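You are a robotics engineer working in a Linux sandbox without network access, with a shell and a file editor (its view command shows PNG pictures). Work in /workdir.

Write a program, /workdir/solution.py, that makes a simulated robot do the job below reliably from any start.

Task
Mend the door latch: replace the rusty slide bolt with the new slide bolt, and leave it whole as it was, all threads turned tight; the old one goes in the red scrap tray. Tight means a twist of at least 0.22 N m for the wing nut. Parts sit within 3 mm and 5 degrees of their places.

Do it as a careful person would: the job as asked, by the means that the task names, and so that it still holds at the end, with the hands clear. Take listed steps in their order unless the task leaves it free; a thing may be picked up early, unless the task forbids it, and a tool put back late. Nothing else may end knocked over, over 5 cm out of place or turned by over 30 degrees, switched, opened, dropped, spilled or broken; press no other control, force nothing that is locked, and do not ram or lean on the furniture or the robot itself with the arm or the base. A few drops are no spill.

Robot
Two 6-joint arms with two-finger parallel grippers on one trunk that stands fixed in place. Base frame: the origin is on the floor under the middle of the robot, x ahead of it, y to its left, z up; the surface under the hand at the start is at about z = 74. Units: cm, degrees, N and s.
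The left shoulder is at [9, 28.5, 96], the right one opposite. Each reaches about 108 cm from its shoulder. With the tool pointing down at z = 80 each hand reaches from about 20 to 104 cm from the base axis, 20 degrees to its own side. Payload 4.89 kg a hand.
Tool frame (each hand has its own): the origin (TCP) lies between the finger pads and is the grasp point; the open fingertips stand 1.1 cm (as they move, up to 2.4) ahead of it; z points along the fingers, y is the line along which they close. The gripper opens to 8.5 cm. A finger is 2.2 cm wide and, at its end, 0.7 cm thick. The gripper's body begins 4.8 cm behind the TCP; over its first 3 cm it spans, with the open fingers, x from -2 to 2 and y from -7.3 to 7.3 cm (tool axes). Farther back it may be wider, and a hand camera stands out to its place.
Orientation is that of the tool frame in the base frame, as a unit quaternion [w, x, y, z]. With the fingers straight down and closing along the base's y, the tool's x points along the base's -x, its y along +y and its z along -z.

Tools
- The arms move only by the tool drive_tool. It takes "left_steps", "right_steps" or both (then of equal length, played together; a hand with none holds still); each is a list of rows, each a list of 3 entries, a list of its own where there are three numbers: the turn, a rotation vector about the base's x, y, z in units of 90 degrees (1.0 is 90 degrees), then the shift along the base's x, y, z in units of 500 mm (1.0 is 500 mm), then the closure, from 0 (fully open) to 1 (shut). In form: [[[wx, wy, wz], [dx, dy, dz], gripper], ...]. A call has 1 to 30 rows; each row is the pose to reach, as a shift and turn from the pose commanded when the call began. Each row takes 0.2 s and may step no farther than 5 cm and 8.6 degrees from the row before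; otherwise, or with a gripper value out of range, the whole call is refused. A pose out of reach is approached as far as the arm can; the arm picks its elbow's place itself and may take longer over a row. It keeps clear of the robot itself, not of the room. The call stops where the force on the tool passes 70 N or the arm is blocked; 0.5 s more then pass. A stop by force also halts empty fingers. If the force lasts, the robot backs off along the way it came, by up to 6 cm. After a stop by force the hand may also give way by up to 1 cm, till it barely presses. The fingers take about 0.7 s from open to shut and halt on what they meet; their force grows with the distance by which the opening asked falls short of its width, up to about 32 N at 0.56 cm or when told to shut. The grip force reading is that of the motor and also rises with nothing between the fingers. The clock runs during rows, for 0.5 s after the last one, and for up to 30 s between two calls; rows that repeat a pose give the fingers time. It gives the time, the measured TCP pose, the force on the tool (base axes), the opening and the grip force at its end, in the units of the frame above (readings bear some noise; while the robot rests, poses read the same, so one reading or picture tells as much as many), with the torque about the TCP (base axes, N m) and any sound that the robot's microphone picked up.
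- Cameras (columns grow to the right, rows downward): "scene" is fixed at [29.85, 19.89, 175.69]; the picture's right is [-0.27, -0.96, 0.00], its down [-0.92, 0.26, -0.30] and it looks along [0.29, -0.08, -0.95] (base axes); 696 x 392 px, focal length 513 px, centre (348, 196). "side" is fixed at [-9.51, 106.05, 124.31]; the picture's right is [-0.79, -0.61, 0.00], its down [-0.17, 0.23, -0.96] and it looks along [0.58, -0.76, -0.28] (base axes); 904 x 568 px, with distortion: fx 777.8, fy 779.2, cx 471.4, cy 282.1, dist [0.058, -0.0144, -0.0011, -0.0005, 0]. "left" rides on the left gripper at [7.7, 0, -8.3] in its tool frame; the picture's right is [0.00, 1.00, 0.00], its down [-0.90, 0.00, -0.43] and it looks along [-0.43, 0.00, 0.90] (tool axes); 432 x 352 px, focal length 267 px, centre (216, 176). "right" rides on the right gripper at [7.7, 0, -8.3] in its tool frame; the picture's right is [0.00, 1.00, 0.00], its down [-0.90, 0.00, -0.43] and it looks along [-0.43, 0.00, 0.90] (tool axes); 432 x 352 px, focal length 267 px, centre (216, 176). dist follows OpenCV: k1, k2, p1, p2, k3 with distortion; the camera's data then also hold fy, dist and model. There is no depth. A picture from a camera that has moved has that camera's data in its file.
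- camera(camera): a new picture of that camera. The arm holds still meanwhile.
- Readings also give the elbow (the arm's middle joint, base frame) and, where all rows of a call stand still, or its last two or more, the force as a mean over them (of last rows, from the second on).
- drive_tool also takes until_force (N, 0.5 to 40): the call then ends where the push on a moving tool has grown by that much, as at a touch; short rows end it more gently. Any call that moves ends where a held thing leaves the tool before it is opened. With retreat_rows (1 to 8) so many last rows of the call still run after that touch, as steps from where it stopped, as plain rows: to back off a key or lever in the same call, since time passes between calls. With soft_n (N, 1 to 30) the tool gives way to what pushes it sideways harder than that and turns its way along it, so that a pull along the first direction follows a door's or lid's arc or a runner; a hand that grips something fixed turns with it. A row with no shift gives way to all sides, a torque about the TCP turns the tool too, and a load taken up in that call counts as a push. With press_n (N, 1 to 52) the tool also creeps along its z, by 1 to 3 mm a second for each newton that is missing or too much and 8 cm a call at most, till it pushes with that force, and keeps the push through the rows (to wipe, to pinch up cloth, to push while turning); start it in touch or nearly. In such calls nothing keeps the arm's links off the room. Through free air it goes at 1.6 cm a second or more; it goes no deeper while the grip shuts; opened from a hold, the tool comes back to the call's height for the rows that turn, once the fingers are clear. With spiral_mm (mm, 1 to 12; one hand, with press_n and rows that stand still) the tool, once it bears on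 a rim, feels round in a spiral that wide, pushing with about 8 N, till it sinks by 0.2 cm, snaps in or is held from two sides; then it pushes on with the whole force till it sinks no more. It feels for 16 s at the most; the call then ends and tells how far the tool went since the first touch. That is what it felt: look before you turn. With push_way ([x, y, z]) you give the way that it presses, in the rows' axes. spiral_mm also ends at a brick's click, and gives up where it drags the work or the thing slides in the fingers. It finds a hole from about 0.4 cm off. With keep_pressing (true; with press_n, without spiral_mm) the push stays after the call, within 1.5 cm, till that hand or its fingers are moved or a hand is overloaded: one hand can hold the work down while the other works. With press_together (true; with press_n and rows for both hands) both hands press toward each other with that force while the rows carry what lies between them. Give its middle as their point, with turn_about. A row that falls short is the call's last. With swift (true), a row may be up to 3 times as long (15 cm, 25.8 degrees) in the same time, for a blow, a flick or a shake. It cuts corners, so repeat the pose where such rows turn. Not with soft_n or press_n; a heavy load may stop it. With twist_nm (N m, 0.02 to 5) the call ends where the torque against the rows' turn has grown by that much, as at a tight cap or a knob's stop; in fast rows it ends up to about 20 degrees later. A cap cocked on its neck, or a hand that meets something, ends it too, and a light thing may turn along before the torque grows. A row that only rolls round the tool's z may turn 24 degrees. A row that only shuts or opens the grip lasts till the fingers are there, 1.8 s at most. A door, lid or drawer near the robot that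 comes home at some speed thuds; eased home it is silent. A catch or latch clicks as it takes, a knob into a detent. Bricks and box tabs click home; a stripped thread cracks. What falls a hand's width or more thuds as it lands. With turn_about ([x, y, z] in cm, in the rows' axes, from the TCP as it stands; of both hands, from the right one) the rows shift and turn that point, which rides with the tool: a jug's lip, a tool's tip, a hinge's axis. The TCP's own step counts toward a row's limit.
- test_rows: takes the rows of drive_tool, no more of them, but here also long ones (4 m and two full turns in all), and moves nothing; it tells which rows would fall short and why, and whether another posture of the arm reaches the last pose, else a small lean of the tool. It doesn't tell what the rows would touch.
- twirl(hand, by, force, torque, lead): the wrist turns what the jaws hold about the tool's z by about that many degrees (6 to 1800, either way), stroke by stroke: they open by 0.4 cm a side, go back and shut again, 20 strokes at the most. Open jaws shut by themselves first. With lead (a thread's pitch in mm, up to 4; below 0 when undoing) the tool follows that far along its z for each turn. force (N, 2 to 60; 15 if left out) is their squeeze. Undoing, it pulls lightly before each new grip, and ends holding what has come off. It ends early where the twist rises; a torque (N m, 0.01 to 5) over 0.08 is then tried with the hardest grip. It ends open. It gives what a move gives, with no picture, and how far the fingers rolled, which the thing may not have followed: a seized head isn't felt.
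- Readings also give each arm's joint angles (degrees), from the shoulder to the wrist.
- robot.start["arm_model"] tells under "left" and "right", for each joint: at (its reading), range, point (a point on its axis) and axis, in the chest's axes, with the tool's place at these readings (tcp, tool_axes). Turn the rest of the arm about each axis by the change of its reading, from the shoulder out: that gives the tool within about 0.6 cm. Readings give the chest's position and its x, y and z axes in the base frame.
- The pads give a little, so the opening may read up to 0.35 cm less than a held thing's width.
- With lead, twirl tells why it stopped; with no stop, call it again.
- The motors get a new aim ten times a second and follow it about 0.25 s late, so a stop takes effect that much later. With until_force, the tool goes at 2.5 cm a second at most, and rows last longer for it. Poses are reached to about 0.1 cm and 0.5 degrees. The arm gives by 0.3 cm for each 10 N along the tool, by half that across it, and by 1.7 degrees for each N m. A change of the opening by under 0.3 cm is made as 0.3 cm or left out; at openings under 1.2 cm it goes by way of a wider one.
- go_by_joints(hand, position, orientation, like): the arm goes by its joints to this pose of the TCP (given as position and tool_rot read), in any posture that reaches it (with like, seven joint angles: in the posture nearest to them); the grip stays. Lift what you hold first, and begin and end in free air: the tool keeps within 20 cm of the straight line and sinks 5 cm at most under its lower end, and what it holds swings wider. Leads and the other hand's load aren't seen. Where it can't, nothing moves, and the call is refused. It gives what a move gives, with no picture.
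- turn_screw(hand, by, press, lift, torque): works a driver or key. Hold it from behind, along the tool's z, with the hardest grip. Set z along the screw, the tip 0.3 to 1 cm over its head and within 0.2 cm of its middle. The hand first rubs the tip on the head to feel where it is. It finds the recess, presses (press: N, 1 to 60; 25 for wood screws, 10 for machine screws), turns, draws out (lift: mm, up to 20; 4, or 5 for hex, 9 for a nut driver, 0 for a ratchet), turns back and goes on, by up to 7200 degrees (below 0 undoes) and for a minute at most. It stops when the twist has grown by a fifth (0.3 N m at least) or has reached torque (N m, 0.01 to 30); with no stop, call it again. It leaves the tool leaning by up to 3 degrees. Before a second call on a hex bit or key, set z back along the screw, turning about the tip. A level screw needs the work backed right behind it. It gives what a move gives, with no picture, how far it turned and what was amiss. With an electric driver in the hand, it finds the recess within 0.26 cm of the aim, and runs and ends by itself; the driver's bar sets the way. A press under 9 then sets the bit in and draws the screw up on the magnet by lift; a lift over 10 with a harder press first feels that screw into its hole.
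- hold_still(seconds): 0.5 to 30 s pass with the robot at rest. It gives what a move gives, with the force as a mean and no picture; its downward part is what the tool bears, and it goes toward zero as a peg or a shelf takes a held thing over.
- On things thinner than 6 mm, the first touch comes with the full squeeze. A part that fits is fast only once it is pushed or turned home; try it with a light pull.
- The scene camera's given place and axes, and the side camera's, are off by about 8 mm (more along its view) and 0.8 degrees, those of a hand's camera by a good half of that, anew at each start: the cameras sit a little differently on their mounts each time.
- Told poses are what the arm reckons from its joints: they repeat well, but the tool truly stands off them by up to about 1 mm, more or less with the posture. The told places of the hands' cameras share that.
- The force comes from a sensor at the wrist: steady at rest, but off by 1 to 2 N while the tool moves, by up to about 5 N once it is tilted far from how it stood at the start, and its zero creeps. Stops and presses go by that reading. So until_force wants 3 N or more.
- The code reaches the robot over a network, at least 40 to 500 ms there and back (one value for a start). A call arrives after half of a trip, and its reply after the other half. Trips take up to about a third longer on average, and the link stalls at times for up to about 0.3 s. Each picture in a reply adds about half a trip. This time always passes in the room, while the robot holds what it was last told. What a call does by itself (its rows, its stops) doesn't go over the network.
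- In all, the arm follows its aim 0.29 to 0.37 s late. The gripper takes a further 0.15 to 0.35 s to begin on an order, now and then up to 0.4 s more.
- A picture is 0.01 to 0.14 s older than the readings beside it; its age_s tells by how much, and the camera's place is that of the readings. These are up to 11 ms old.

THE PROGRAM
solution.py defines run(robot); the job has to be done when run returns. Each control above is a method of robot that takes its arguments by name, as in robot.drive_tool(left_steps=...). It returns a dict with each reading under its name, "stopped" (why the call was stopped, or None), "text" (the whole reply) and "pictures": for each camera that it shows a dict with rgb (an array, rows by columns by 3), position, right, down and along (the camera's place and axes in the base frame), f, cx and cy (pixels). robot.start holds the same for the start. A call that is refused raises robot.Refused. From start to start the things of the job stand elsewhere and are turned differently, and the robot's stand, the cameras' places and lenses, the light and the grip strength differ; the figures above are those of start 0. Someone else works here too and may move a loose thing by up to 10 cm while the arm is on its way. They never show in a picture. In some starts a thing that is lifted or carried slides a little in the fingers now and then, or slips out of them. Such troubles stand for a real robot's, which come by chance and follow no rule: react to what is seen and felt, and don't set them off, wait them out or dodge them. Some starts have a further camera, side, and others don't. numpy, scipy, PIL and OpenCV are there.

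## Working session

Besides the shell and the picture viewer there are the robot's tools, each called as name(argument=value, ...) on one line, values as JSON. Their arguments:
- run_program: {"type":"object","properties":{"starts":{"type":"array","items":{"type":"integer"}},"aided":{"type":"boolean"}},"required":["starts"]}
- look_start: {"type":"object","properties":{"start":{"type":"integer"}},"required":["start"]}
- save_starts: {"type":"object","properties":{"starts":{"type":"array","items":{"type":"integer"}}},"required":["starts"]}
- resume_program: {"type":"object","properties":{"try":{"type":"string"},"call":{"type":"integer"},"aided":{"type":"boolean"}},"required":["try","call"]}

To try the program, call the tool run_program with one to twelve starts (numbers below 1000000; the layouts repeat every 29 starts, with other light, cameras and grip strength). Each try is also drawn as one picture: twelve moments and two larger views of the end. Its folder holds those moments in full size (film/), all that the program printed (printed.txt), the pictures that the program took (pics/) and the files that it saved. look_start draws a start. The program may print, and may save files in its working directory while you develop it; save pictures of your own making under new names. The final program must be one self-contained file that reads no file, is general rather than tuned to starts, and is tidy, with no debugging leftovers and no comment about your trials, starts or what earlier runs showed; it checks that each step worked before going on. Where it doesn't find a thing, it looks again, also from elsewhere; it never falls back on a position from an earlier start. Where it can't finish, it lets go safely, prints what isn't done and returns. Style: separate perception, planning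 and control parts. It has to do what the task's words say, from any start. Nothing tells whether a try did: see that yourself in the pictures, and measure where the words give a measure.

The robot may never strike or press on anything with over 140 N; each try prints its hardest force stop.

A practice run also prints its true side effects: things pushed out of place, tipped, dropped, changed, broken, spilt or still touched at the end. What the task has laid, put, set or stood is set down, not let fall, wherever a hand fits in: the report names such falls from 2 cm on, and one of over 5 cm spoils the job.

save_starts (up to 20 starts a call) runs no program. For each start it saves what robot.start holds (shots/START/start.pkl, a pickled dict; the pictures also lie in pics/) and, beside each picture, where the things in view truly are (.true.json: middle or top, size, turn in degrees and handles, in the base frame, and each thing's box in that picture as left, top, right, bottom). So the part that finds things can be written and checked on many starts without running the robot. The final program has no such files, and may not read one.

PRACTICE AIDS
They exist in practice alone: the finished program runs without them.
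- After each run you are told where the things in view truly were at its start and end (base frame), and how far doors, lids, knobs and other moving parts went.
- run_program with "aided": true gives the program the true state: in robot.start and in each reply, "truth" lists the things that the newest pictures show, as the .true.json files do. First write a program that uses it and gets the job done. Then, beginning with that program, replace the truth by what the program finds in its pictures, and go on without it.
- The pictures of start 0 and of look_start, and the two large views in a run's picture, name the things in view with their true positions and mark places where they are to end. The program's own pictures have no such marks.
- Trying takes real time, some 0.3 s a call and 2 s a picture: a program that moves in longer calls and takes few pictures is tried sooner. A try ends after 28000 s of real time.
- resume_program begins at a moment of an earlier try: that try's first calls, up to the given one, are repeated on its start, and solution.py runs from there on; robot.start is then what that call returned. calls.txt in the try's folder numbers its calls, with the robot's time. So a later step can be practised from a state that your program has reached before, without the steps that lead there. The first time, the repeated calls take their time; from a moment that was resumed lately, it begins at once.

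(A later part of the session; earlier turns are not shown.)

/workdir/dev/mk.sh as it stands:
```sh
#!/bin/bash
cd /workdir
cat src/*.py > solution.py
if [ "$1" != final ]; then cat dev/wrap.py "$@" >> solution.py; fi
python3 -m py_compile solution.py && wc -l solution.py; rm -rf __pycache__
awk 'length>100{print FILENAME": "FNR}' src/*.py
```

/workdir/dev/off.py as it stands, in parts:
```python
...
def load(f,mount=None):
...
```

```bash
cd /workdir; cat dev/inject.py; dev/mk.sh dev/inject.py
```

```text
# ---- practice only: let the held thing go once in each transfer, to exercise the recovery ----
_INJ = dict(rng=None, done=set(), names=globals().get("_ONLY"))
_carry = Job.carry
def _dropping_carry(self, place, grasp, offset):
    arm, thing = self.hands.arm, place.thing
    if _INJ["rng"] is None: _INJ["rng"] = np.random.default_rng(int(abs(self.hands.robot.start["left_position"][0]) * 1000))
    rng, key = _INJ["rng"], (id(thing), _INJ["goal"])
    if key in _INJ["done"] or (_INJ["names"] and thing.name not in _INJ["names"]): return _carry(self, place, grasp, offset)
    _INJ["done"].add(key)
    goal = place.anchor.pose @ offset @ inverse(self.held)
    path = carrying_path(place, self.held, grasp.width, arm.aim, goal)
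    k = int(rng.integers(1, len(path) + 1))
    arm.feel(path[0], 14, 0.5); arm.move(*path[:k])
    arm.feel(raised(arm.aim, -(0.7 if thing.name == "wing nut" else 1.8)), 3, 0.4)
    _log("INJECT", thing.name, k, len(path), _sh(arm.hand @ self.held))
    arm.set_opening(min(grasp.width + 3, 8)); arm.move(raised(arm.aim, 3)); arm.set_opening(SHUT)
    self.expect_in_hand(thing)
Job.carry = _dropping_carry
_bring = Job.bring
def _noting_bring(self, place):
    _INJ["goal"] = type(place).__name__
    return _bring(self, place)
Job.bring = _noting_bring
1878 solution.py
```

run_program(starts=[440,441,442,443,444,445,446,447,448,449,450,451], aided=true)

```text
start 440: the program ran to its end; ended at 1607 s after 767 calls; force stops 0; side effects: none; picture: runs/028_start440/film.png
truly, at the start (base frame, cm): new slide bolt middle [57.1, -6.9, 76.0], turned -45.0 degrees; latch cover middle [74.5, -10.0, 78.7], turned -90.0 degrees; wing nut middle [70.1, -10.0, 78.8], turned -90.0 degrees; wing nut middle [78.9, -10.0, 78.8], turned -90.0 degrees; rusty slide bolt middle [74.5, -9.2, 78.6], turned -90.0 degrees; red scrap tray top [75.5, -37.5, 74.4], turned -90.0 degrees; red scrap tray middle [75.5, -37.5, 75.5], turned -90.0 degrees
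truly, at the end (base frame, cm): new slide bolt middle [74.6, -9.3, 78.6], turned -90.0 degrees; latch cover middle [74.5, -9.9, 78.7], turned -90.0 degrees; wing nut middle [70.1, -10.0, 78.8], turned 54.0 degrees; wing nut middle [78.9, -10.0, 78.8], turned 54.0 degrees; rusty slide bolt middle [75.8, -37.4, 76.4], turned 0.0 degrees; red scrap tray top [75.5, -37.5, 74.4], turned -90.0 degrees; leaflet middle [100.7, -6.5, 87.3], turned -94.0 degrees; red scrap tray middle [75.5, -37.5, 75.5], turned -90.0 degrees
wing nut: it slipped in the fingers
wing nut: it slipped in the fingers
cover: it slipped in the fingers
rusty bolt: it slipped in the fingers
new bolt: it slipped in the fingers
cover: it slipped in the fingers
wing nut: it slipped in the fingers
wing nut: it slipped in the fingers
Traceback (most recent call last):
  File "solution.py", line 1850, in run
    try: _run(_Proxy(robot))
         ~~~~^^^^^^^^^^^^^^^
  File "solution.py", line 1745, in run
    steps[0][1]()
    ~~~~~~~~~~~^^
  File "solution.py", line 1552, in set_new_bolt
    self.bring(seat, self.slide)
    ~~~~~~~~~~^^^^^^^^^^^^^^^^^^
TypeError: _noting_bring() takes 2 positional arguments but 3 were given

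calls 767 clock 1606.2 pics 144

start 441: the program ran to its end; ended at 1392 s after 738 calls; force stops 0; side effects: none; picture: runs/028_start441/film.png
truly, at the start (base frame, cm): new slide bolt middle [72.6, 35.3, 76.0], turned 133.0 degrees; latch cover middle [69.5, 0.0, 78.7], turned -90.0 degrees; wing nut middle [65.1, 0.0, 78.8], turned -90.0 degrees; wing nut middle [73.9, 0.0, 78.8], turned -90.0 degrees; rusty slide bolt middle [69.5, 0.8, 78.6], turned -90.0 degrees; red scrap tray top [70.5, -27.5, 74.4], turned -90.0 degrees; red scrap tray middle [70.5, -27.5, 75.5], turned -90.0 degrees
truly, at the end (base frame, cm): new slide bolt middle [69.6, 0.7, 78.6], turned -90.0 degrees; latch cover middle [69.6, 0.0, 78.7], turned -90.0 degrees; wing nut middle [65.1, 0.0, 78.8], turned 53.0 degrees; wing nut middle [73.9, 0.0, 78.8], turned 53.0 degrees; rusty slide bolt middle [70.8, -27.4, 76.4], turned 0.0 degrees; red scrap tray top [70.5, -27.5, 74.4], turned -90.0 degrees; red scrap tray middle [70.5, -27.5, 75.5], turned -90.0 degrees; leaflet middle [96.3, 5.0, 87.3], turned -93.0 degrees
wing nut: it slipped in the fingers
wing nut: it slipped in the fingers
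cover: it slipped in the fingers
rusty bolt: it slipped in the fingers
new bolt: it slipped in the fingers
cover: it slipped in the fingers
wing nut: it slipped in the fingers
wing nut: it slipped in the fingers
Traceback (most recent call last):
  File "solution.py", line 1850, in run
    try: _run(_Proxy(robot))
         ~~~~^^^^^^^^^^^^^^^
  File "solution.py", line 1745, in run
    steps[0][1]()
    ~~~~~~~~~~~^^
  File "solution.py", line 1552, in set_new_bolt
    self.bring(seat, self.slide)
    ~~~~~~~~~~^^^^^^^^^^^^^^^^^^
TypeError: _noting_bring() takes 2 positional arguments but 3 were given

calls 738 clock 1390.9 pics 137

start 442: the program ran to its end; ended at 1348 s after 790 calls; force stops 0; side effects: none; picture: runs/028_start442/film.png
truly, at the start (base frame, cm): new slide bolt middle [60.8, 23.2, 76.0], turned -167.0 degrees; latch cover middle [69.5, 5.0, 78.7], turned -90.0 degrees; wing nut middle [65.1, 5.0, 78.8], turned -90.0 degrees; wing nut middle [73.9, 5.0, 78.8], turned -90.0 degrees; rusty slide bolt middle [69.5, 5.8, 78.6], turned -90.0 degrees; red scrap tray top [70.5, -22.5, 74.4], turned -90.0 degrees; red scrap tray middle [70.5, -22.5, 75.5], turned -90.0 degrees
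truly, at the end (base frame, cm): new slide bolt middle [69.5, 5.7, 78.6], turned -89.0 degrees; latch cover middle [69.5, 5.0, 78.7], turned -90.0 degrees; wing nut middle [65.1, 5.0, 78.8], turned 53.0 degrees; wing nut middle [73.9, 5.0, 78.8], turned -127.0 degrees; rusty slide bolt middle [70.7, -22.4, 76.4], turned 0.0 degrees; red scrap tray top [70.5, -22.5, 74.4], turned -90.0 degrees; red scrap tray middle [70.5, -22.5, 75.5], turned -90.0 degrees; leaflet middle [97.6, 18.9, 87.3], turned -90.0 degrees
wing nut: it slipped in the fingers
wing nut: it slipped in the fingers
cover: it slipped in the fingers
rusty bolt: it slipped in the fingers
new bolt: it slipped in the fingers
cover: it is no longer where it was
cover: it slipped in the fingers
wing nut: it slipped in the fingers
wing nut: it slipped in the fingers
wing nut: it slipped in the fingers
Traceback (most recent call last):
  File "solution.py", line 1850, in run
    try: _run(_Proxy(robot))
         ~~~~^^^^^^^^^^^^^^^
  File "solution.py", line 1745, in run
    steps[0][1]()
    ~~~~~~~~~~~^^
  File "solution.py", line 1552, in set_new_bolt
    self.bring(seat, self.slide)
    ~~~~~~~~~~^^^^^^^^^^^^^^^^^^
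TypeError: _noting_bring() takes 2 positional arguments but 3 were given

calls 790 clock 1348.1 pics 148

start 443: the program ran to its end; ended at 1170 s after 697 calls; force stops 0; side effects: none; picture: runs/028_start443/film.png
truly, at the start (base frame, cm): new slide bolt middle [70.8, 34.4, 76.0], turned -8.0 degrees; latch cover middle [69.5, 5.0, 78.7], turned -90.0 degrees; wing nut middle [65.1, 5.0, 78.8], turned -90.0 degrees; wing nut middle [73.9, 5.0, 78.8], turned -90.0 degrees; rusty slide bolt middle [69.5, 5.8, 78.6], turned -90.0 degrees; red scrap tray top [70.5, -22.5, 74.4], turned -90.0 degrees; red scrap tray middle [70.5, -22.5, 75.5], turned -90.0 degrees
truly, at the end (base frame, cm): new slide bolt middle [69.4, 5.8, 78.6], turned -90.0 degrees; latch cover middle [69.5, 5.0, 78.7], turned -90.0 degrees; wing nut middle [65.1, 5.0, 78.8], turned -126.0 degrees; wing nut middle [73.9, 5.0, 78.8], turned 53.0 degrees; rusty slide bolt middle [70.8, -22.3, 76.4], turned 180.0 degrees; red scrap tray top [70.5, -22.5, 74.4], turned -90.0 degrees; leaflet middle [93.9, 9.6, 87.3], turned -86.0 degrees; red scrap tray middle [70.5, -22.5, 75.5], turned -90.0 degrees
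wing nut: it slipped in the fingers
wing nut: it slipped in the fingers
cover: it slipped in the fingers
rusty bolt: it slipped in the fingers
new bolt: it slipped in the fingers
cover: it slipped in the fingers
wing nut: it slipped in the fingers
wing nut: it slipped in the fingers
Traceback (most recent call last):
  File "solution.py", line 1850, in run
    try: _run(_Proxy(robot))
         ~~~~^^^^^^^^^^^^^^^
  File "solution.py", line 1745, in run
    steps[0][1]()
    ~~~~~~~~~~~^^
  File "solution.py", line 1552, in set_new_bolt
    self.bring(seat, self.slide)
    ~~~~~~~~~~^^^^^^^^^^^^^^^^^^
TypeError: _noting_bring() takes 2 positional arguments but 3 were given

calls 697 clock 1169.4 pics 125

start 444: the program ran to its end; ended at 1231 s after 794 calls; force stops 0; side effects: none; picture: runs/028_start444/film.png
truly, at the start (base frame, cm): new slide bolt middle [61.8, 21.7, 76.0], turned -106.0 degrees; latch cover middle [74.5, -5.0, 78.7], turned -90.0 degrees; wing nut middle [70.1, -5.0, 78.8], turned -90.0 degrees; wing nut middle [78.9, -5.0, 78.8], turned -90.0 degrees; rusty slide bolt middle [74.5, -4.2, 78.6], turned -90.0 degrees; red scrap tray top [75.5, -32.5, 74.4], turned -90.0 degrees; red scrap tray middle [75.5, -32.5, 75.5], turned -90.0 degrees
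truly, at the end (base frame, cm): new slide bolt middle [74.6, -4.4, 78.6], turned -90.0 degrees; latch cover middle [74.5, -5.0, 78.7], turned -90.0 degrees; wing nut middle [70.1, -5.0, 78.8], turned -125.0 degrees; wing nut middle [78.9, -5.0, 78.8], turned -125.0 degrees; rusty slide bolt middle [75.8, -32.3, 76.4], turned -180.0 degrees; red scrap tray top [75.5, -32.5, 74.4], turned -90.0 degrees; red scrap tray middle [75.5, -32.5, 75.5], turned -90.0 degrees; leaflet middle [102.4, 1.5, 87.3], turned -90.0 degrees
wing nut: it slipped in the fingers
wing nut: it slipped in the fingers
cover: it slipped in the fingers
rusty bolt: it slipped in the fingers
new bolt: it slipped in the fingers
cover: it slipped in the fingers
wing nut: it slipped in the fingers
wing nut: it slipped in the fingers
Traceback (most recent call last):
  File "solution.py", line 1850, in run
    try: _run(_Proxy(robot))
         ~~~~^^^^^^^^^^^^^^^
  File "solution.py", line 1745, in run
    steps[0][1]()
    ~~~~~~~~~~~^^
  File "solution.py", line 1552, in set_new_bolt
    self.bring(seat, self.slide)
    ~~~~~~~~~~^^^^^^^^^^^^^^^^^^
TypeError: _noting_bring() takes 2 positional arguments but 3 were given

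calls 794 clock 1230.5 pics 151

start 445: the program ran to its end; ended at 1382 s after 797 calls; force stops 0; side effects: none; picture: runs/028_start445/film.png
truly, at the start (base frame, cm): new slide bolt middle [72.9, 17.5, 76.0], turned -8.0 degrees; latch cover middle [69.5, -5.0, 78.7], turned -90.0 degrees; wing nut middle [65.1, -5.0, 78.8], turned -90.0 degrees; wing nut middle [73.9, -5.0, 78.8], turned -90.0 degrees; rusty slide bolt middle [69.5, -4.2, 78.6], turned -90.0 degrees; red scrap tray top [70.5, -32.5, 74.4], turned -90.0 degrees; red scrap tray middle [70.5, -32.5, 75.5], turned -90.0 degrees
truly, at the end (base frame, cm): new slide bolt middle [69.6, -4.3, 78.6], turned -90.0 degrees; latch cover middle [69.5, -4.9, 78.7], turned -90.0 degrees; wing nut middle [65.1, -5.0, 78.8], turned 52.0 degrees; wing nut middle [73.9, -5.0, 78.8], turned 53.0 degrees; rusty slide bolt middle [70.8, -32.3, 76.4], turned 0.0 degrees; red scrap tray top [70.5, -32.5, 74.4], turned -90.0 degrees; red scrap tray middle [70.5, -32.5, 75.5], turned -90.0 degrees; leaflet middle [96.7, -12.9, 87.3], turned -92.0 degrees
wing nut: it slipped in the fingers
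wing nut: it slipped in the fingers
cover: it slipped in the fingers
rusty bolt: it slipped in the fingers
new bolt: it slipped in the fingers
cover: it is no longer where it was
cover: it slipped in the fingers
wing nut: it slipped in the fingers
wing nut: it slipped in the fingers
Traceback (most recent call last):
  File "solution.py", line 1850, in run
    try: _run(_Proxy(robot))
         ~~~~^^^^^^^^^^^^^^^
  File "solution.py", line 1745, in run
    steps[0][1]()
    ~~~~~~~~~~~^^
  File "solution.py", line 1552, in set_new_bolt
    self.bring(seat, self.slide)
    ~~~~~~~~~~^^^^^^^^^^^^^^^^^^
TypeError: _noting_bring() takes 2 positional arguments but 3 were given

calls 797 clock 1381.3 pics 143

start 446: the program ran to its end; ended at 1394 s after 874 calls; force stops 0; side effects: none; picture: runs/028_start446/film.png
truly, at the start (base frame, cm): new slide bolt middle [67.6, 31.0, 76.0], turned 39.0 degrees; latch cover middle [79.5, 10.0, 78.7], turned -90.0 degrees; wing nut middle [75.1, 10.0, 78.8], turned -90.0 degrees; wing nut middle [83.9, 10.0, 78.8], turned -90.0 degrees; rusty slide bolt middle [79.5, 10.8, 78.6], turned -90.0 degrees; red scrap tray top [80.5, -17.5, 74.4], turned -90.0 degrees; red scrap tray middle [80.5, -17.5, 75.5], turned -90.0 degrees
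truly, at the end (base frame, cm): new slide bolt middle [79.5, 10.8, 78.6], turned -90.0 degrees; latch cover middle [79.5, 10.0, 78.7], turned -90.0 degrees; wing nut middle [83.9, 10.0, 78.8], turned 50.0 degrees; wing nut middle [75.1, 10.0, 78.8], turned -128.0 degrees; rusty slide bolt middle [80.5, -17.9, 76.4], turned 1.0 degrees; red scrap tray top [80.3, -18.0, 74.4], turned -89.0 degrees; red scrap tray middle [80.3, -18.0, 75.5], turned -89.0 degrees; leaflet middle [107.1, 6.8, 87.3], turned -91.0 degrees
wing nut: it slipped in the fingers
wing nut: it slipped in the fingers
cover: it slipped in the fingers
rusty bolt: it slipped in the fingers
new bolt: it slipped in the fingers
cover: it slipped in the fingers
wing nut: it slipped in the fingers
wing nut: it slipped in the fingers
wing nut: it slipped in the fingers
Traceback (most recent call last):
  File "solution.py", line 1850, in run
    try: _run(_Proxy(robot))
         ~~~~^^^^^^^^^^^^^^^
  File "solution.py", line 1745, in run
    steps[0][1]()
    ~~~~~~~~~~~^^
  File "solution.py", line 1552, in set_new_bolt
    self.bring(seat, self.slide)
    ~~~~~~~~~~^^^^^^^^^^^^^^^^^^
TypeError: _noting_bring() takes 2 positional arguments but 3 were given

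calls 874 clock 1394.0 pics 165

start 447: the program ran to its end; ended at 1541 s after 858 calls; force stops 0; side effects: none; picture: runs/028_start447/film.png
truly, at the start (base frame, cm): new slide bolt middle [47.7, 21.7, 76.0], turned -151.0 degrees; latch cover middle [64.5, 0.0, 78.7], turned -90.0 degrees; wing nut middle [60.1, 0.0, 78.8], turned -90.0 degrees; wing nut middle [68.9, 0.0, 78.8], turned -90.0 degrees; rusty slide bolt middle [64.5, 0.8, 78.6], turned -90.0 degrees; red scrap tray top [65.5, -27.5, 74.4], turned -90.0 degrees; red scrap tray middle [65.5, -27.5, 75.5], turned -90.0 degrees; leaflet middle [90.2, -6.4, 87.3], turned -89.0 degrees
truly, at the end (base frame, cm): new slide bolt middle [64.5, 0.7, 78.6], turned -90.0 degrees; latch cover middle [64.5, -0.1, 78.7], turned -90.0 degrees; wing nut middle [60.1, 0.0, 78.8], turned 54.0 degrees; wing nut middle [68.9, 0.0, 78.8], turned 50.0 degrees; rusty slide bolt middle [65.4, -27.4, 76.4], turned -180.0 degrees; red scrap tray top [65.5, -27.5, 74.4], turned -90.0 degrees; leaflet middle [90.2, -6.4, 87.3], turned -89.0 degrees; red scrap tray middle [65.5, -27.5, 75.5], turned -90.0 degrees
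wing nut: it slipped in the fingers
wing nut: it slipped in the fingers
cover: it slipped in the fingers
rusty bolt: it slipped in the fingers
new bolt: it slipped in the fingers
cover: it slipped in the fingers
cover: it slipped in the fingers
wing nut: it slipped in the fingers
wing nut: it slipped in the fingers
Traceback (most recent call last):
  File "solution.py", line 1850, in run
    try: _run(_Proxy(robot))
         ~~~~^^^^^^^^^^^^^^^
  File "solution.py", line 1745, in run
    steps[0][1]()
    ~~~~~~~~~~~^^
  File "solution.py", line 1552, in set_new_bolt
    self.bring(seat, self.slide)
    ~~~~~~~~~~^^^^^^^^^^^^^^^^^^
TypeError: _noting_bring() takes 2 positional arguments but 3 were given

calls 858 clock 1540.4 pics 158

start 448: the program ran to its end; ended at 1364 s after 788 calls; force stops 0; side effects: none; picture: runs/028_start448/film.png
truly, at the start (base frame, cm): new slide bolt middle [62.2, 26.6, 76.0], turned 144.0 degrees; latch cover middle [69.5, -5.0, 78.7], turned -90.0 degrees; wing nut middle [65.1, -5.0, 78.8], turned -90.0 degrees; wing nut middle [73.9, -5.0, 78.8], turned -90.0 degrees; rusty slide bolt middle [69.5, -4.2, 78.6], turned -90.0 degrees; red scrap tray top [70.5, -32.5, 74.4], turned -90.0 degrees; red scrap tray middle [70.5, -32.5, 75.5], turned -90.0 degrees; leaflet middle [92.0, 6.2, 87.3], turned -81.0 degrees
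truly, at the end (base frame, cm): new slide bolt middle [69.5, -4.4, 78.6], turned -90.0 degrees; latch cover middle [69.5, -5.0, 78.7], turned -90.0 degrees; wing nut middle [65.1, -5.0, 78.8], turned 57.0 degrees; wing nut middle [73.9, -5.0, 78.8], turned 52.0 degrees; rusty slide bolt middle [70.4, -32.4, 76.4], turned 0.0 degrees; red scrap tray top [70.5, -32.5, 74.4], turned -90.0 degrees; leaflet middle [92.0, 6.2, 87.3], turned -81.0 degrees; red scrap tray middle [70.5, -32.5, 75.5], turned -90.0 degrees
wing nut: it slipped in the fingers
wing nut: it slipped in the fingers
cover: it slipped in the fingers
rusty bolt: it slipped in the fingers
new bolt: it slipped in the fingers
new bolt: it slipped in the fingers
new bolt: it slipped in the fingers
cover: it slipped in the fingers
wing nut: it slipped in the fingers
wing nut: it slipped in the fingers
Traceback (most recent call last):
  File "solution.py", line 1850, in run
    try: _run(_Proxy(robot))
         ~~~~^^^^^^^^^^^^^^^
  File "solution.py", line 1745, in run
    steps[0][1]()
    ~~~~~~~~~~~^^
  File "solution.py", line 1552, in set_new_bolt
    self.bring(seat, self.slide)
    ~~~~~~~~~~^^^^^^^^^^^^^^^^^^
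TypeError: _noting_bring() takes 2 positional arguments but 3 were given

calls 788 clock 1363.5 pics 149

start 449: the program ran to its end; ended at 1246 s after 776 calls; force stops 0; side effects: none; picture: runs/028_start449/film.png
truly, at the start (base frame, cm): new slide bolt middle [66.8, 34.0, 76.0], turned -119.0 degrees; latch cover middle [64.5, -5.0, 78.7], turned -90.0 degrees; wing nut middle [60.1, -5.0, 78.8], turned -90.0 degrees; wing nut middle [68.9, -5.0, 78.8], turned -90.0 degrees; rusty slide bolt middle [64.5, -4.2, 78.6], turned -90.0 degrees; red scrap tray top [65.5, -32.5, 74.4], turned -90.0 degrees; red scrap tray middle [65.5, -32.5, 75.5], turned -90.0 degrees; leaflet middle [89.4, -1.9, 87.3], turned -88.0 degrees
truly, at the end (base frame, cm): new slide bolt middle [64.5, -4.2, 78.6], turned -90.0 degrees; latch cover middle [64.5, -5.0, 78.7], turned -90.0 degrees; wing nut middle [60.1, -5.0, 78.8], turned 55.0 degrees; wing nut middle [68.9, -5.0, 78.8], turned -126.0 degrees; rusty slide bolt middle [65.3, -32.8, 76.4], turned 1.0 degrees; red scrap tray top [65.3, -32.9, 74.4], turned -89.0 degrees; leaflet middle [89.4, -1.9, 87.3], turned -88.0 degrees; red scrap tray middle [65.3, -32.9, 75.5], turned -89.0 degrees
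wing nut: it slipped in the fingers
wing nut: it slipped in the fingers
cover: it slipped in the fingers
rusty bolt: it slipped in the fingers
new bolt: it slipped in the fingers
cover: it slipped in the fingers
wing nut: it is no longer where it was
wing nut: it slipped in the fingers
wing nut: it slipped in the fingers
Traceback (most recent call last):
  File "solution.py", line 1850, in run
    try: _run(_Proxy(robot))
         ~~~~^^^^^^^^^^^^^^^
  File "solution.py", line 1745, in run
    steps[0][1]()
    ~~~~~~~~~~~^^
  File "solution.py", line 1552, in set_new_bolt
    self.bring(seat, self.slide)
    ~~~~~~~~~~^^^^^^^^^^^^^^^^^^
TypeError: _noting_bring() takes 2 positional arguments but 3 were given

calls 776 clock 1245.6 pics 146

start 450: the program ran to its end; ended at 1261 s after 774 calls; force stops 0; side effects: none; picture: runs/028_start450/film.png
truly, at the start (base frame, cm): new slide bolt middle [46.7, 9.2, 76.0], turned -40.0 degrees; latch cover middle [74.5, -10.0, 78.7], turned -90.0 degrees; wing nut middle [70.1, -10.0, 78.8], turned -90.0 degrees; wing nut middle [78.9, -10.0, 78.8], turned -90.0 degrees; rusty slide bolt middle [74.5, -9.2, 78.6], turned -90.0 degrees; red scrap tray top [75.5, -37.5, 74.4], turned -90.0 degrees; red scrap tray middle [75.5, -37.5, 75.5], turned -90.0 degrees
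truly, at the end (base frame, cm): new slide bolt middle [74.5, -9.2, 78.6], turned -90.0 degrees; latch cover middle [74.5, -10.0, 78.7], turned -90.0 degrees; wing nut middle [70.1, -10.0, 78.8], turned 56.0 degrees; wing nut middle [78.9, -10.0, 78.8], turned -125.0 degrees; rusty slide bolt middle [75.7, -37.8, 76.4], turned 0.0 degrees; red scrap tray top [75.5, -37.5, 74.4], turned -90.0 degrees; leaflet middle [97.0, 0.6, 87.3], turned -92.0 degrees; red scrap tray middle [75.5, -37.5, 75.5], turned -90.0 degrees
wing nut: it slipped in the fingers
wing nut: it slipped in the fingers
cover: it slipped in the fingers
rusty bolt: it slipped in the fingers
new bolt: stopped in row 7 (left hand): the held thing left the tool; the commanded pose is now the measured one
cover: it slipped in the fingers
wing nut: it slipped in the fingers
wing nut: it slipped in the fingers
wing nut: it slipped in the fingers
Traceback (most recent call last):
  File "solution.py", line 1850, in run
    try: _run(_Proxy(robot))
         ~~~~^^^^^^^^^^^^^^^
  File "solution.py", line 1745, in run
    steps[0][1]()
    ~~~~~~~~~~~^^
  File "solution.py", line 1552, in set_new_bolt
    self.bring(seat, self.slide)
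    ~~~~~~~~~~^^^^^^^^^^^^^^^^^^
TypeError: _noting_bring() takes 2 positional arguments but 3 were given

calls 774 clock 1260.7 pics 147

start 451: the program ran to its end; ended at 1335 s after 769 calls; force stops 0; side effects: none; picture: runs/028_start451/film.png
truly, at the start (base frame, cm): new slide bolt middle [69.7, 28.2, 76.0], turned 94.0 degrees; latch cover middle [79.5, 0.0, 78.7], turned -90.0 degrees; wing nut middle [75.1, 0.0, 78.8], turned -90.0 degrees; wing nut middle [83.9, 0.0, 78.8], turned -90.0 degrees; rusty slide bolt middle [79.5, 0.8, 78.6], turned -90.0 degrees; red scrap tray top [80.5, -27.5, 74.4], turned -90.0 degrees; red scrap tray middle [80.5, -27.5, 75.5], turned -90.0 degrees
truly, at the end (base frame, cm): new slide bolt middle [79.6, 0.7, 78.6], turned -90.0 degrees; latch cover middle [79.5, 0.0, 78.7], turned -90.0 degrees; wing nut middle [75.1, 0.0, 78.8], turned 52.0 degrees; wing nut middle [83.9, 0.0, 78.8], turned 54.0 degrees; rusty slide bolt middle [80.4, -27.4, 76.4], turned 0.0 degrees; red scrap tray top [80.5, -27.5, 74.4], turned -90.0 degrees; leaflet middle [102.3, 11.3, 87.3], turned -79.0 degrees; red scrap tray middle [80.5, -27.5, 75.5], turned -90.0 degrees
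wing nut: it slipped in the fingers
wing nut: it slipped in the fingers
cover: it slipped in the fingers
rusty bolt: it slipped in the fingers
new bolt: it slipped in the fingers
cover: it slipped in the fingers
wing nut: it slipped in the fingers
wing nut: it slipped in the fingers
Traceback (most recent call last):
  File "solution.py", line 1850, in run
    try: _run(_Proxy(robot))
         ~~~~^^^^^^^^^^^^^^^
  File "solution.py", line 1745, in run
    steps[0][1]()
    ~~~~~~~~~~~^^
  File "solution.py", line 1552, in set_new_bolt
    self.bring(seat, self.slide)
    ~~~~~~~~~~^^^^^^^^^^^^^^^^^^
TypeError: _noting_bring() takes 2 positional arguments but 3 were given

calls 769 clock 1335.1 pics 144
```

```bash
cd /workdir; sed -i 's/def _noting_bring(self, place):/def _noting_bring(self, place, *a):/; s/return _bring(self, place)/return _bring(self, place, *a)/' dev/inject.py; grep -E 'INJECT wing|recognise wing|=== wing|raised' runs/028_start446/log.txt | grep -v 'carry raised' | cut -c1-110 | sed 's/ cpu.*//' | head -50
```

```text
[73 93] recognise wing nut (75.08 9.98 77.72 y-0.1 t0.0)
[109 199] INJECT wing nut 12 31 (68.69 4.80 78.31 y114.1 t0.2)
[112 204] put raised Setback('it slipped in the fingers')
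[121 213] recognise wing nut (68.20 4.79 74.00 y24.5 t0.0)
[128 218] recognise wing nut (68.20 4.83 74.00 y24.6 t0.0)
[128 218] bring === wing nut Spot done
[135 224] recognise wing nut (83.87 10.00 77.72 y-179.9 t0.0)
[173 337] INJECT wing nut 14 31 (75.52 3.94 81.34 y102.3 t0.2)
[176 342] put raised Setback('it slipped in the fingers')
[185 349] recognise wing nut (76.24 2.55 77.49 y90.1 t108.8)
[192 357] recognise wing nut (76.22 2.53 77.52 y91.7 t106.8)
[215 397] recognise wing nut (64.12 -4.85 75.01 y38.6 t89.3)
[238 432] recognise wing nut (64.60 -4.43 74.00 y0.2 t0.0)
[238 432] bring === wing nut Spot done
[259 458] put raised Setback('it slipped in the fingers')
[334 560] put raised Setback('it slipped in the fingers')
[409 666] put raised Setback('it slipped in the fingers')
[520 820] put raised Setback('it slipped in the fingers')
[589 908] recognise wing nut (64.62 -4.43 74.00 y0.2 t0.0)
[600 924] INJECT wing nut 13 31 (72.31 1.31 79.17 y71.8 t0.1)
[603 929] put raised Setback('it slipped in the fingers')
[612 937] recognise wing nut (64.54 2.79 74.00 y105.1 t0.0)
[619 944] recognise wing nut (64.54 2.78 74.00 y105.2 t0.0)
[689 1099] recognise wing nut (83.88 9.99 77.72 y140.3 t0.0)
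[696 1107] recognise wing nut (83.87 10.02 77.72 y140.6 t0.0)
[696 1107] bring === wing nut Stud done
[703 1115] recognise wing nut (72.37 1.33 76.85 y72.1 t3.2)
[710 1122] recognise wing nut (72.32 1.41 76.77 y73.1 t3.3)
[721 1140] INJECT wing nut 12 20 (73.93 6.41 79.44 y134.7 t1.6)
[724 1144] put raised Setback('it slipped in the fingers')
[733 1152] recognise wing nut (71.94 7.54 78.23 y115.2 t140.3)
[740 1160] recognise wing nut (71.90 7.55 78.28 y116.0 t140.1)
[749 1174] put raised Setback('it slipped in the fingers')
[759 1185] recognise wing nut (73.58 7.42 77.66 y16.9 t100.4)
[766 1192] recognise wing nut (73.57 7.37 77.71 y12.5 t99.4)
[791 1227] recognise wing nut (57.70 -4.20 74.00 y3.3 t0.0)
[867 1386] recognise wing nut (75.10 10.00 77.72 y142.7 t0.0)
[874 1394] recognise wing nut (75.09 9.99 77.72 y142.6 t0.0)
[874 1394] bring === wing nut Stud done
```

```bash
cd /workdir; python3 - <<'E'
import glob,pickle,collections
c=collections.Counter(); fs=collections.defaultdict(set)
for d in glob.glob('runs/0[12]*_start*'):
    for pat in ('001_*.pkl','003_*.pkl','010_*.pkl'):
        for f in glob.glob(d+'/'+pat):
            x=pickle.load(open(f,'rb'))
            if 'pictures' not in x: continue
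            for k,p in x['pictures'].items():
                c[k,tuple(sorted(p)),p['rgb'].shape]+=1; fs[k].add(round(p['f']))
for k,v in c.items(): print(k,v)
print({k:(min(v),max(v)) for k,v in fs.items()})
E
dev/mk.sh final; grep -n '#' solution.py | grep -v '^[0-9]*:# ---' | cut -c1-130; grep -n 'print(\|open(\|truth\|pickle' solution.py; python3 -m pyflakes solution.py 2>&1 | head; python3 - <<'E'
import re,ast
s=open('/workdir/solution.py').read(); t=ast.parse(s)
names=[n.name for n in ast.walk(t) if isinstance(n,(ast.FunctionDef,ast.ClassDef))]+[x.id for n in t.body if isinstance(n,ast.Assign) for tt in n.targets for x in ast.walk(tt) if isinstance(x,ast.Name)]
print('unused:',[n for n in set(names) if len(re.findall(r'\b'+n+r'\b',s))<2])
E
```

```text
('scene', ('age_s', 'along', 'cx', 'cy', 'down', 'f', 'position', 'rgb', 'right'), (392, 696, 3)) 168
('left', ('age_s', 'along', 'cx', 'cy', 'down', 'f', 'position', 'rgb', 'right'), (352, 432, 3)) 168
('right', ('age_s', 'along', 'cx', 'cy', 'down', 'f', 'position', 'rgb', 'right'), (352, 432, 3)) 168
{'scene': (302, 538), 'left': (267, 267), 'right': (267, 267)}
1754 solution.py
16:# Geometry
210:# Models: what the things and the gripper look like
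211:#
212:# Each thing's origin is in the middle of its underside.  As assembled, x runs
213:# from stud to stud and y along the bolt, from its nose to its tab.
455:# Perception: from pictures to poses
460:# Hue range (degrees) and saturation range of each colour, after white balance.
464:# How far a fit may move a thing along (cm) and about (degrees) x, y and z.
470:# Shares of a thing's edges that must show: to correct its pose, to take it as found,
471:# and to try no other pose.  The last is what a good camera shows of the latch.
872:# Planning: places, grasps and paths
875:# A held thing can slide this far before it leaves the fingers; it is carried that much higher.
879:# Behind the latch stands the leaflet.  Things swing only up to this far behind its middle.
1121:# Control: one arm
1122:#
1123:# The hand's frame is the tool's, turned over: its z points up along the
1124:# fingers, and at yaw 0 its camera is on the robot's side.
1228:# The job
1464:            self.turn_in(40)  # A nut that has barely caught the thread jams when turned back.
1572:                print(f"{thing.name}: {setback}")
1747:        print("The latch is mended.")
1749:        print(f"Stopped: {trouble}.  Not done: {'; '.join(name for name, _ in steps)}.")
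1754:        print(f"The hand could not be parked: {trouble}.")
python3.13: No module named pyflakes
unused: ['run']
```

```bash
cd /workdir && wc -l solution.py && head -60 solution.py && tail -30 solution.py
```

```text
1754 solution.py
"""Mend the door latch: swap the rusty slide bolt for the new one.

Parts of this file: geometry, models, perception, planning, control, the job.
Units are cm, degrees, N and N m; poses are 4 x 4 matrices in the base frame.
"""
import functools
import itertools

import cv2
import numpy as np
from scipy.spatial import KDTree
from scipy.spatial.transform import Rotation


# ---------------------------------------------------------------------------
# Geometry
# ---------------------------------------------------------------------------

def pose(x=0.0, y=0.0, z=0.0, yaw=0.0, pitch=0.0, roll=0.0):
    """A pose that is turned about z, then its own y, then its own x."""
    result = np.eye(4)
    result[:3, :3] = Rotation.from_euler("ZYX", [yaw, pitch, roll], degrees=True).as_matrix()
    result[:3, 3] = x, y, z
    return result


def inverse(frame):
    result = np.eye(4)
    result[:3, :3] = frame[:3, :3].T
    result[:3, 3] = -frame[:3, :3].T @ frame[:3, 3]
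    return result


def transform(frame, points):
    return np.asarray(points, float) @ frame[:3, :3].T + frame[:3, 3]


def nudged(frame, shift=(0, 0, 0), turn=(0, 0, 0)):
    """The frame, shifted and turned (rotation vector, radians) along the base's axes."""
    result = frame.copy()
    result[:3, :3] = Rotation.from_rotvec(turn).as_matrix() @ frame[:3, :3]
    result[:3, 3] += shift
    return result


def raised(frame, height):
    return nudged(frame, (0, 0, height))


def yaw_of(frame):
    """The turn about the vertical that is left when the frame's tilt is taken out."""
    return np.degrees(np.arctan2(frame[1, 0] - frame[0, 1], frame[0, 0] + frame[1, 1]))


def tilt_of(frame):
    return np.degrees(np.arccos(np.clip(frame[2, 2], -1, 1)))


def levelled(frame, z):
    return pose(frame[0, 3], frame[1, 3], z, yaw_of(frame))
        return True

    def let_go(self):
        """Set down whatever is held, open the fingers and draw them back."""
        arm = self.hands.arm
        if arm is None or arm.opening == WIDE:
            return
        if self.held is not None and arm.width > 0.2:
            arm.feel(raised(arm.aim, -10), 3, 0.3)
        self.held = None
        if arm.opening == SHUT:
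            arm.set_opening(max(arm.width + 1.5, 2.5))
        arm.drive((spread([arm.aim, arm.aim @ pose(z=HOVER)], 1.5), arm.opening))


def run(robot):
    job = Job(robot)
    steps = job.steps()
    try:
        while steps:
            steps[0][1]()
            steps.pop(0)
        print("The latch is mended.")
    except (Failure, Setback, robot.Refused) as trouble:
        print(f"Stopped: {trouble}.  Not done: {'; '.join(name for name, _ in steps)}.")
    try:
        job.let_go()
        job.hands.park()
    except (Setback, robot.Refused) as trouble:
        print(f"The hand could not be parked: {trouble}.")
```

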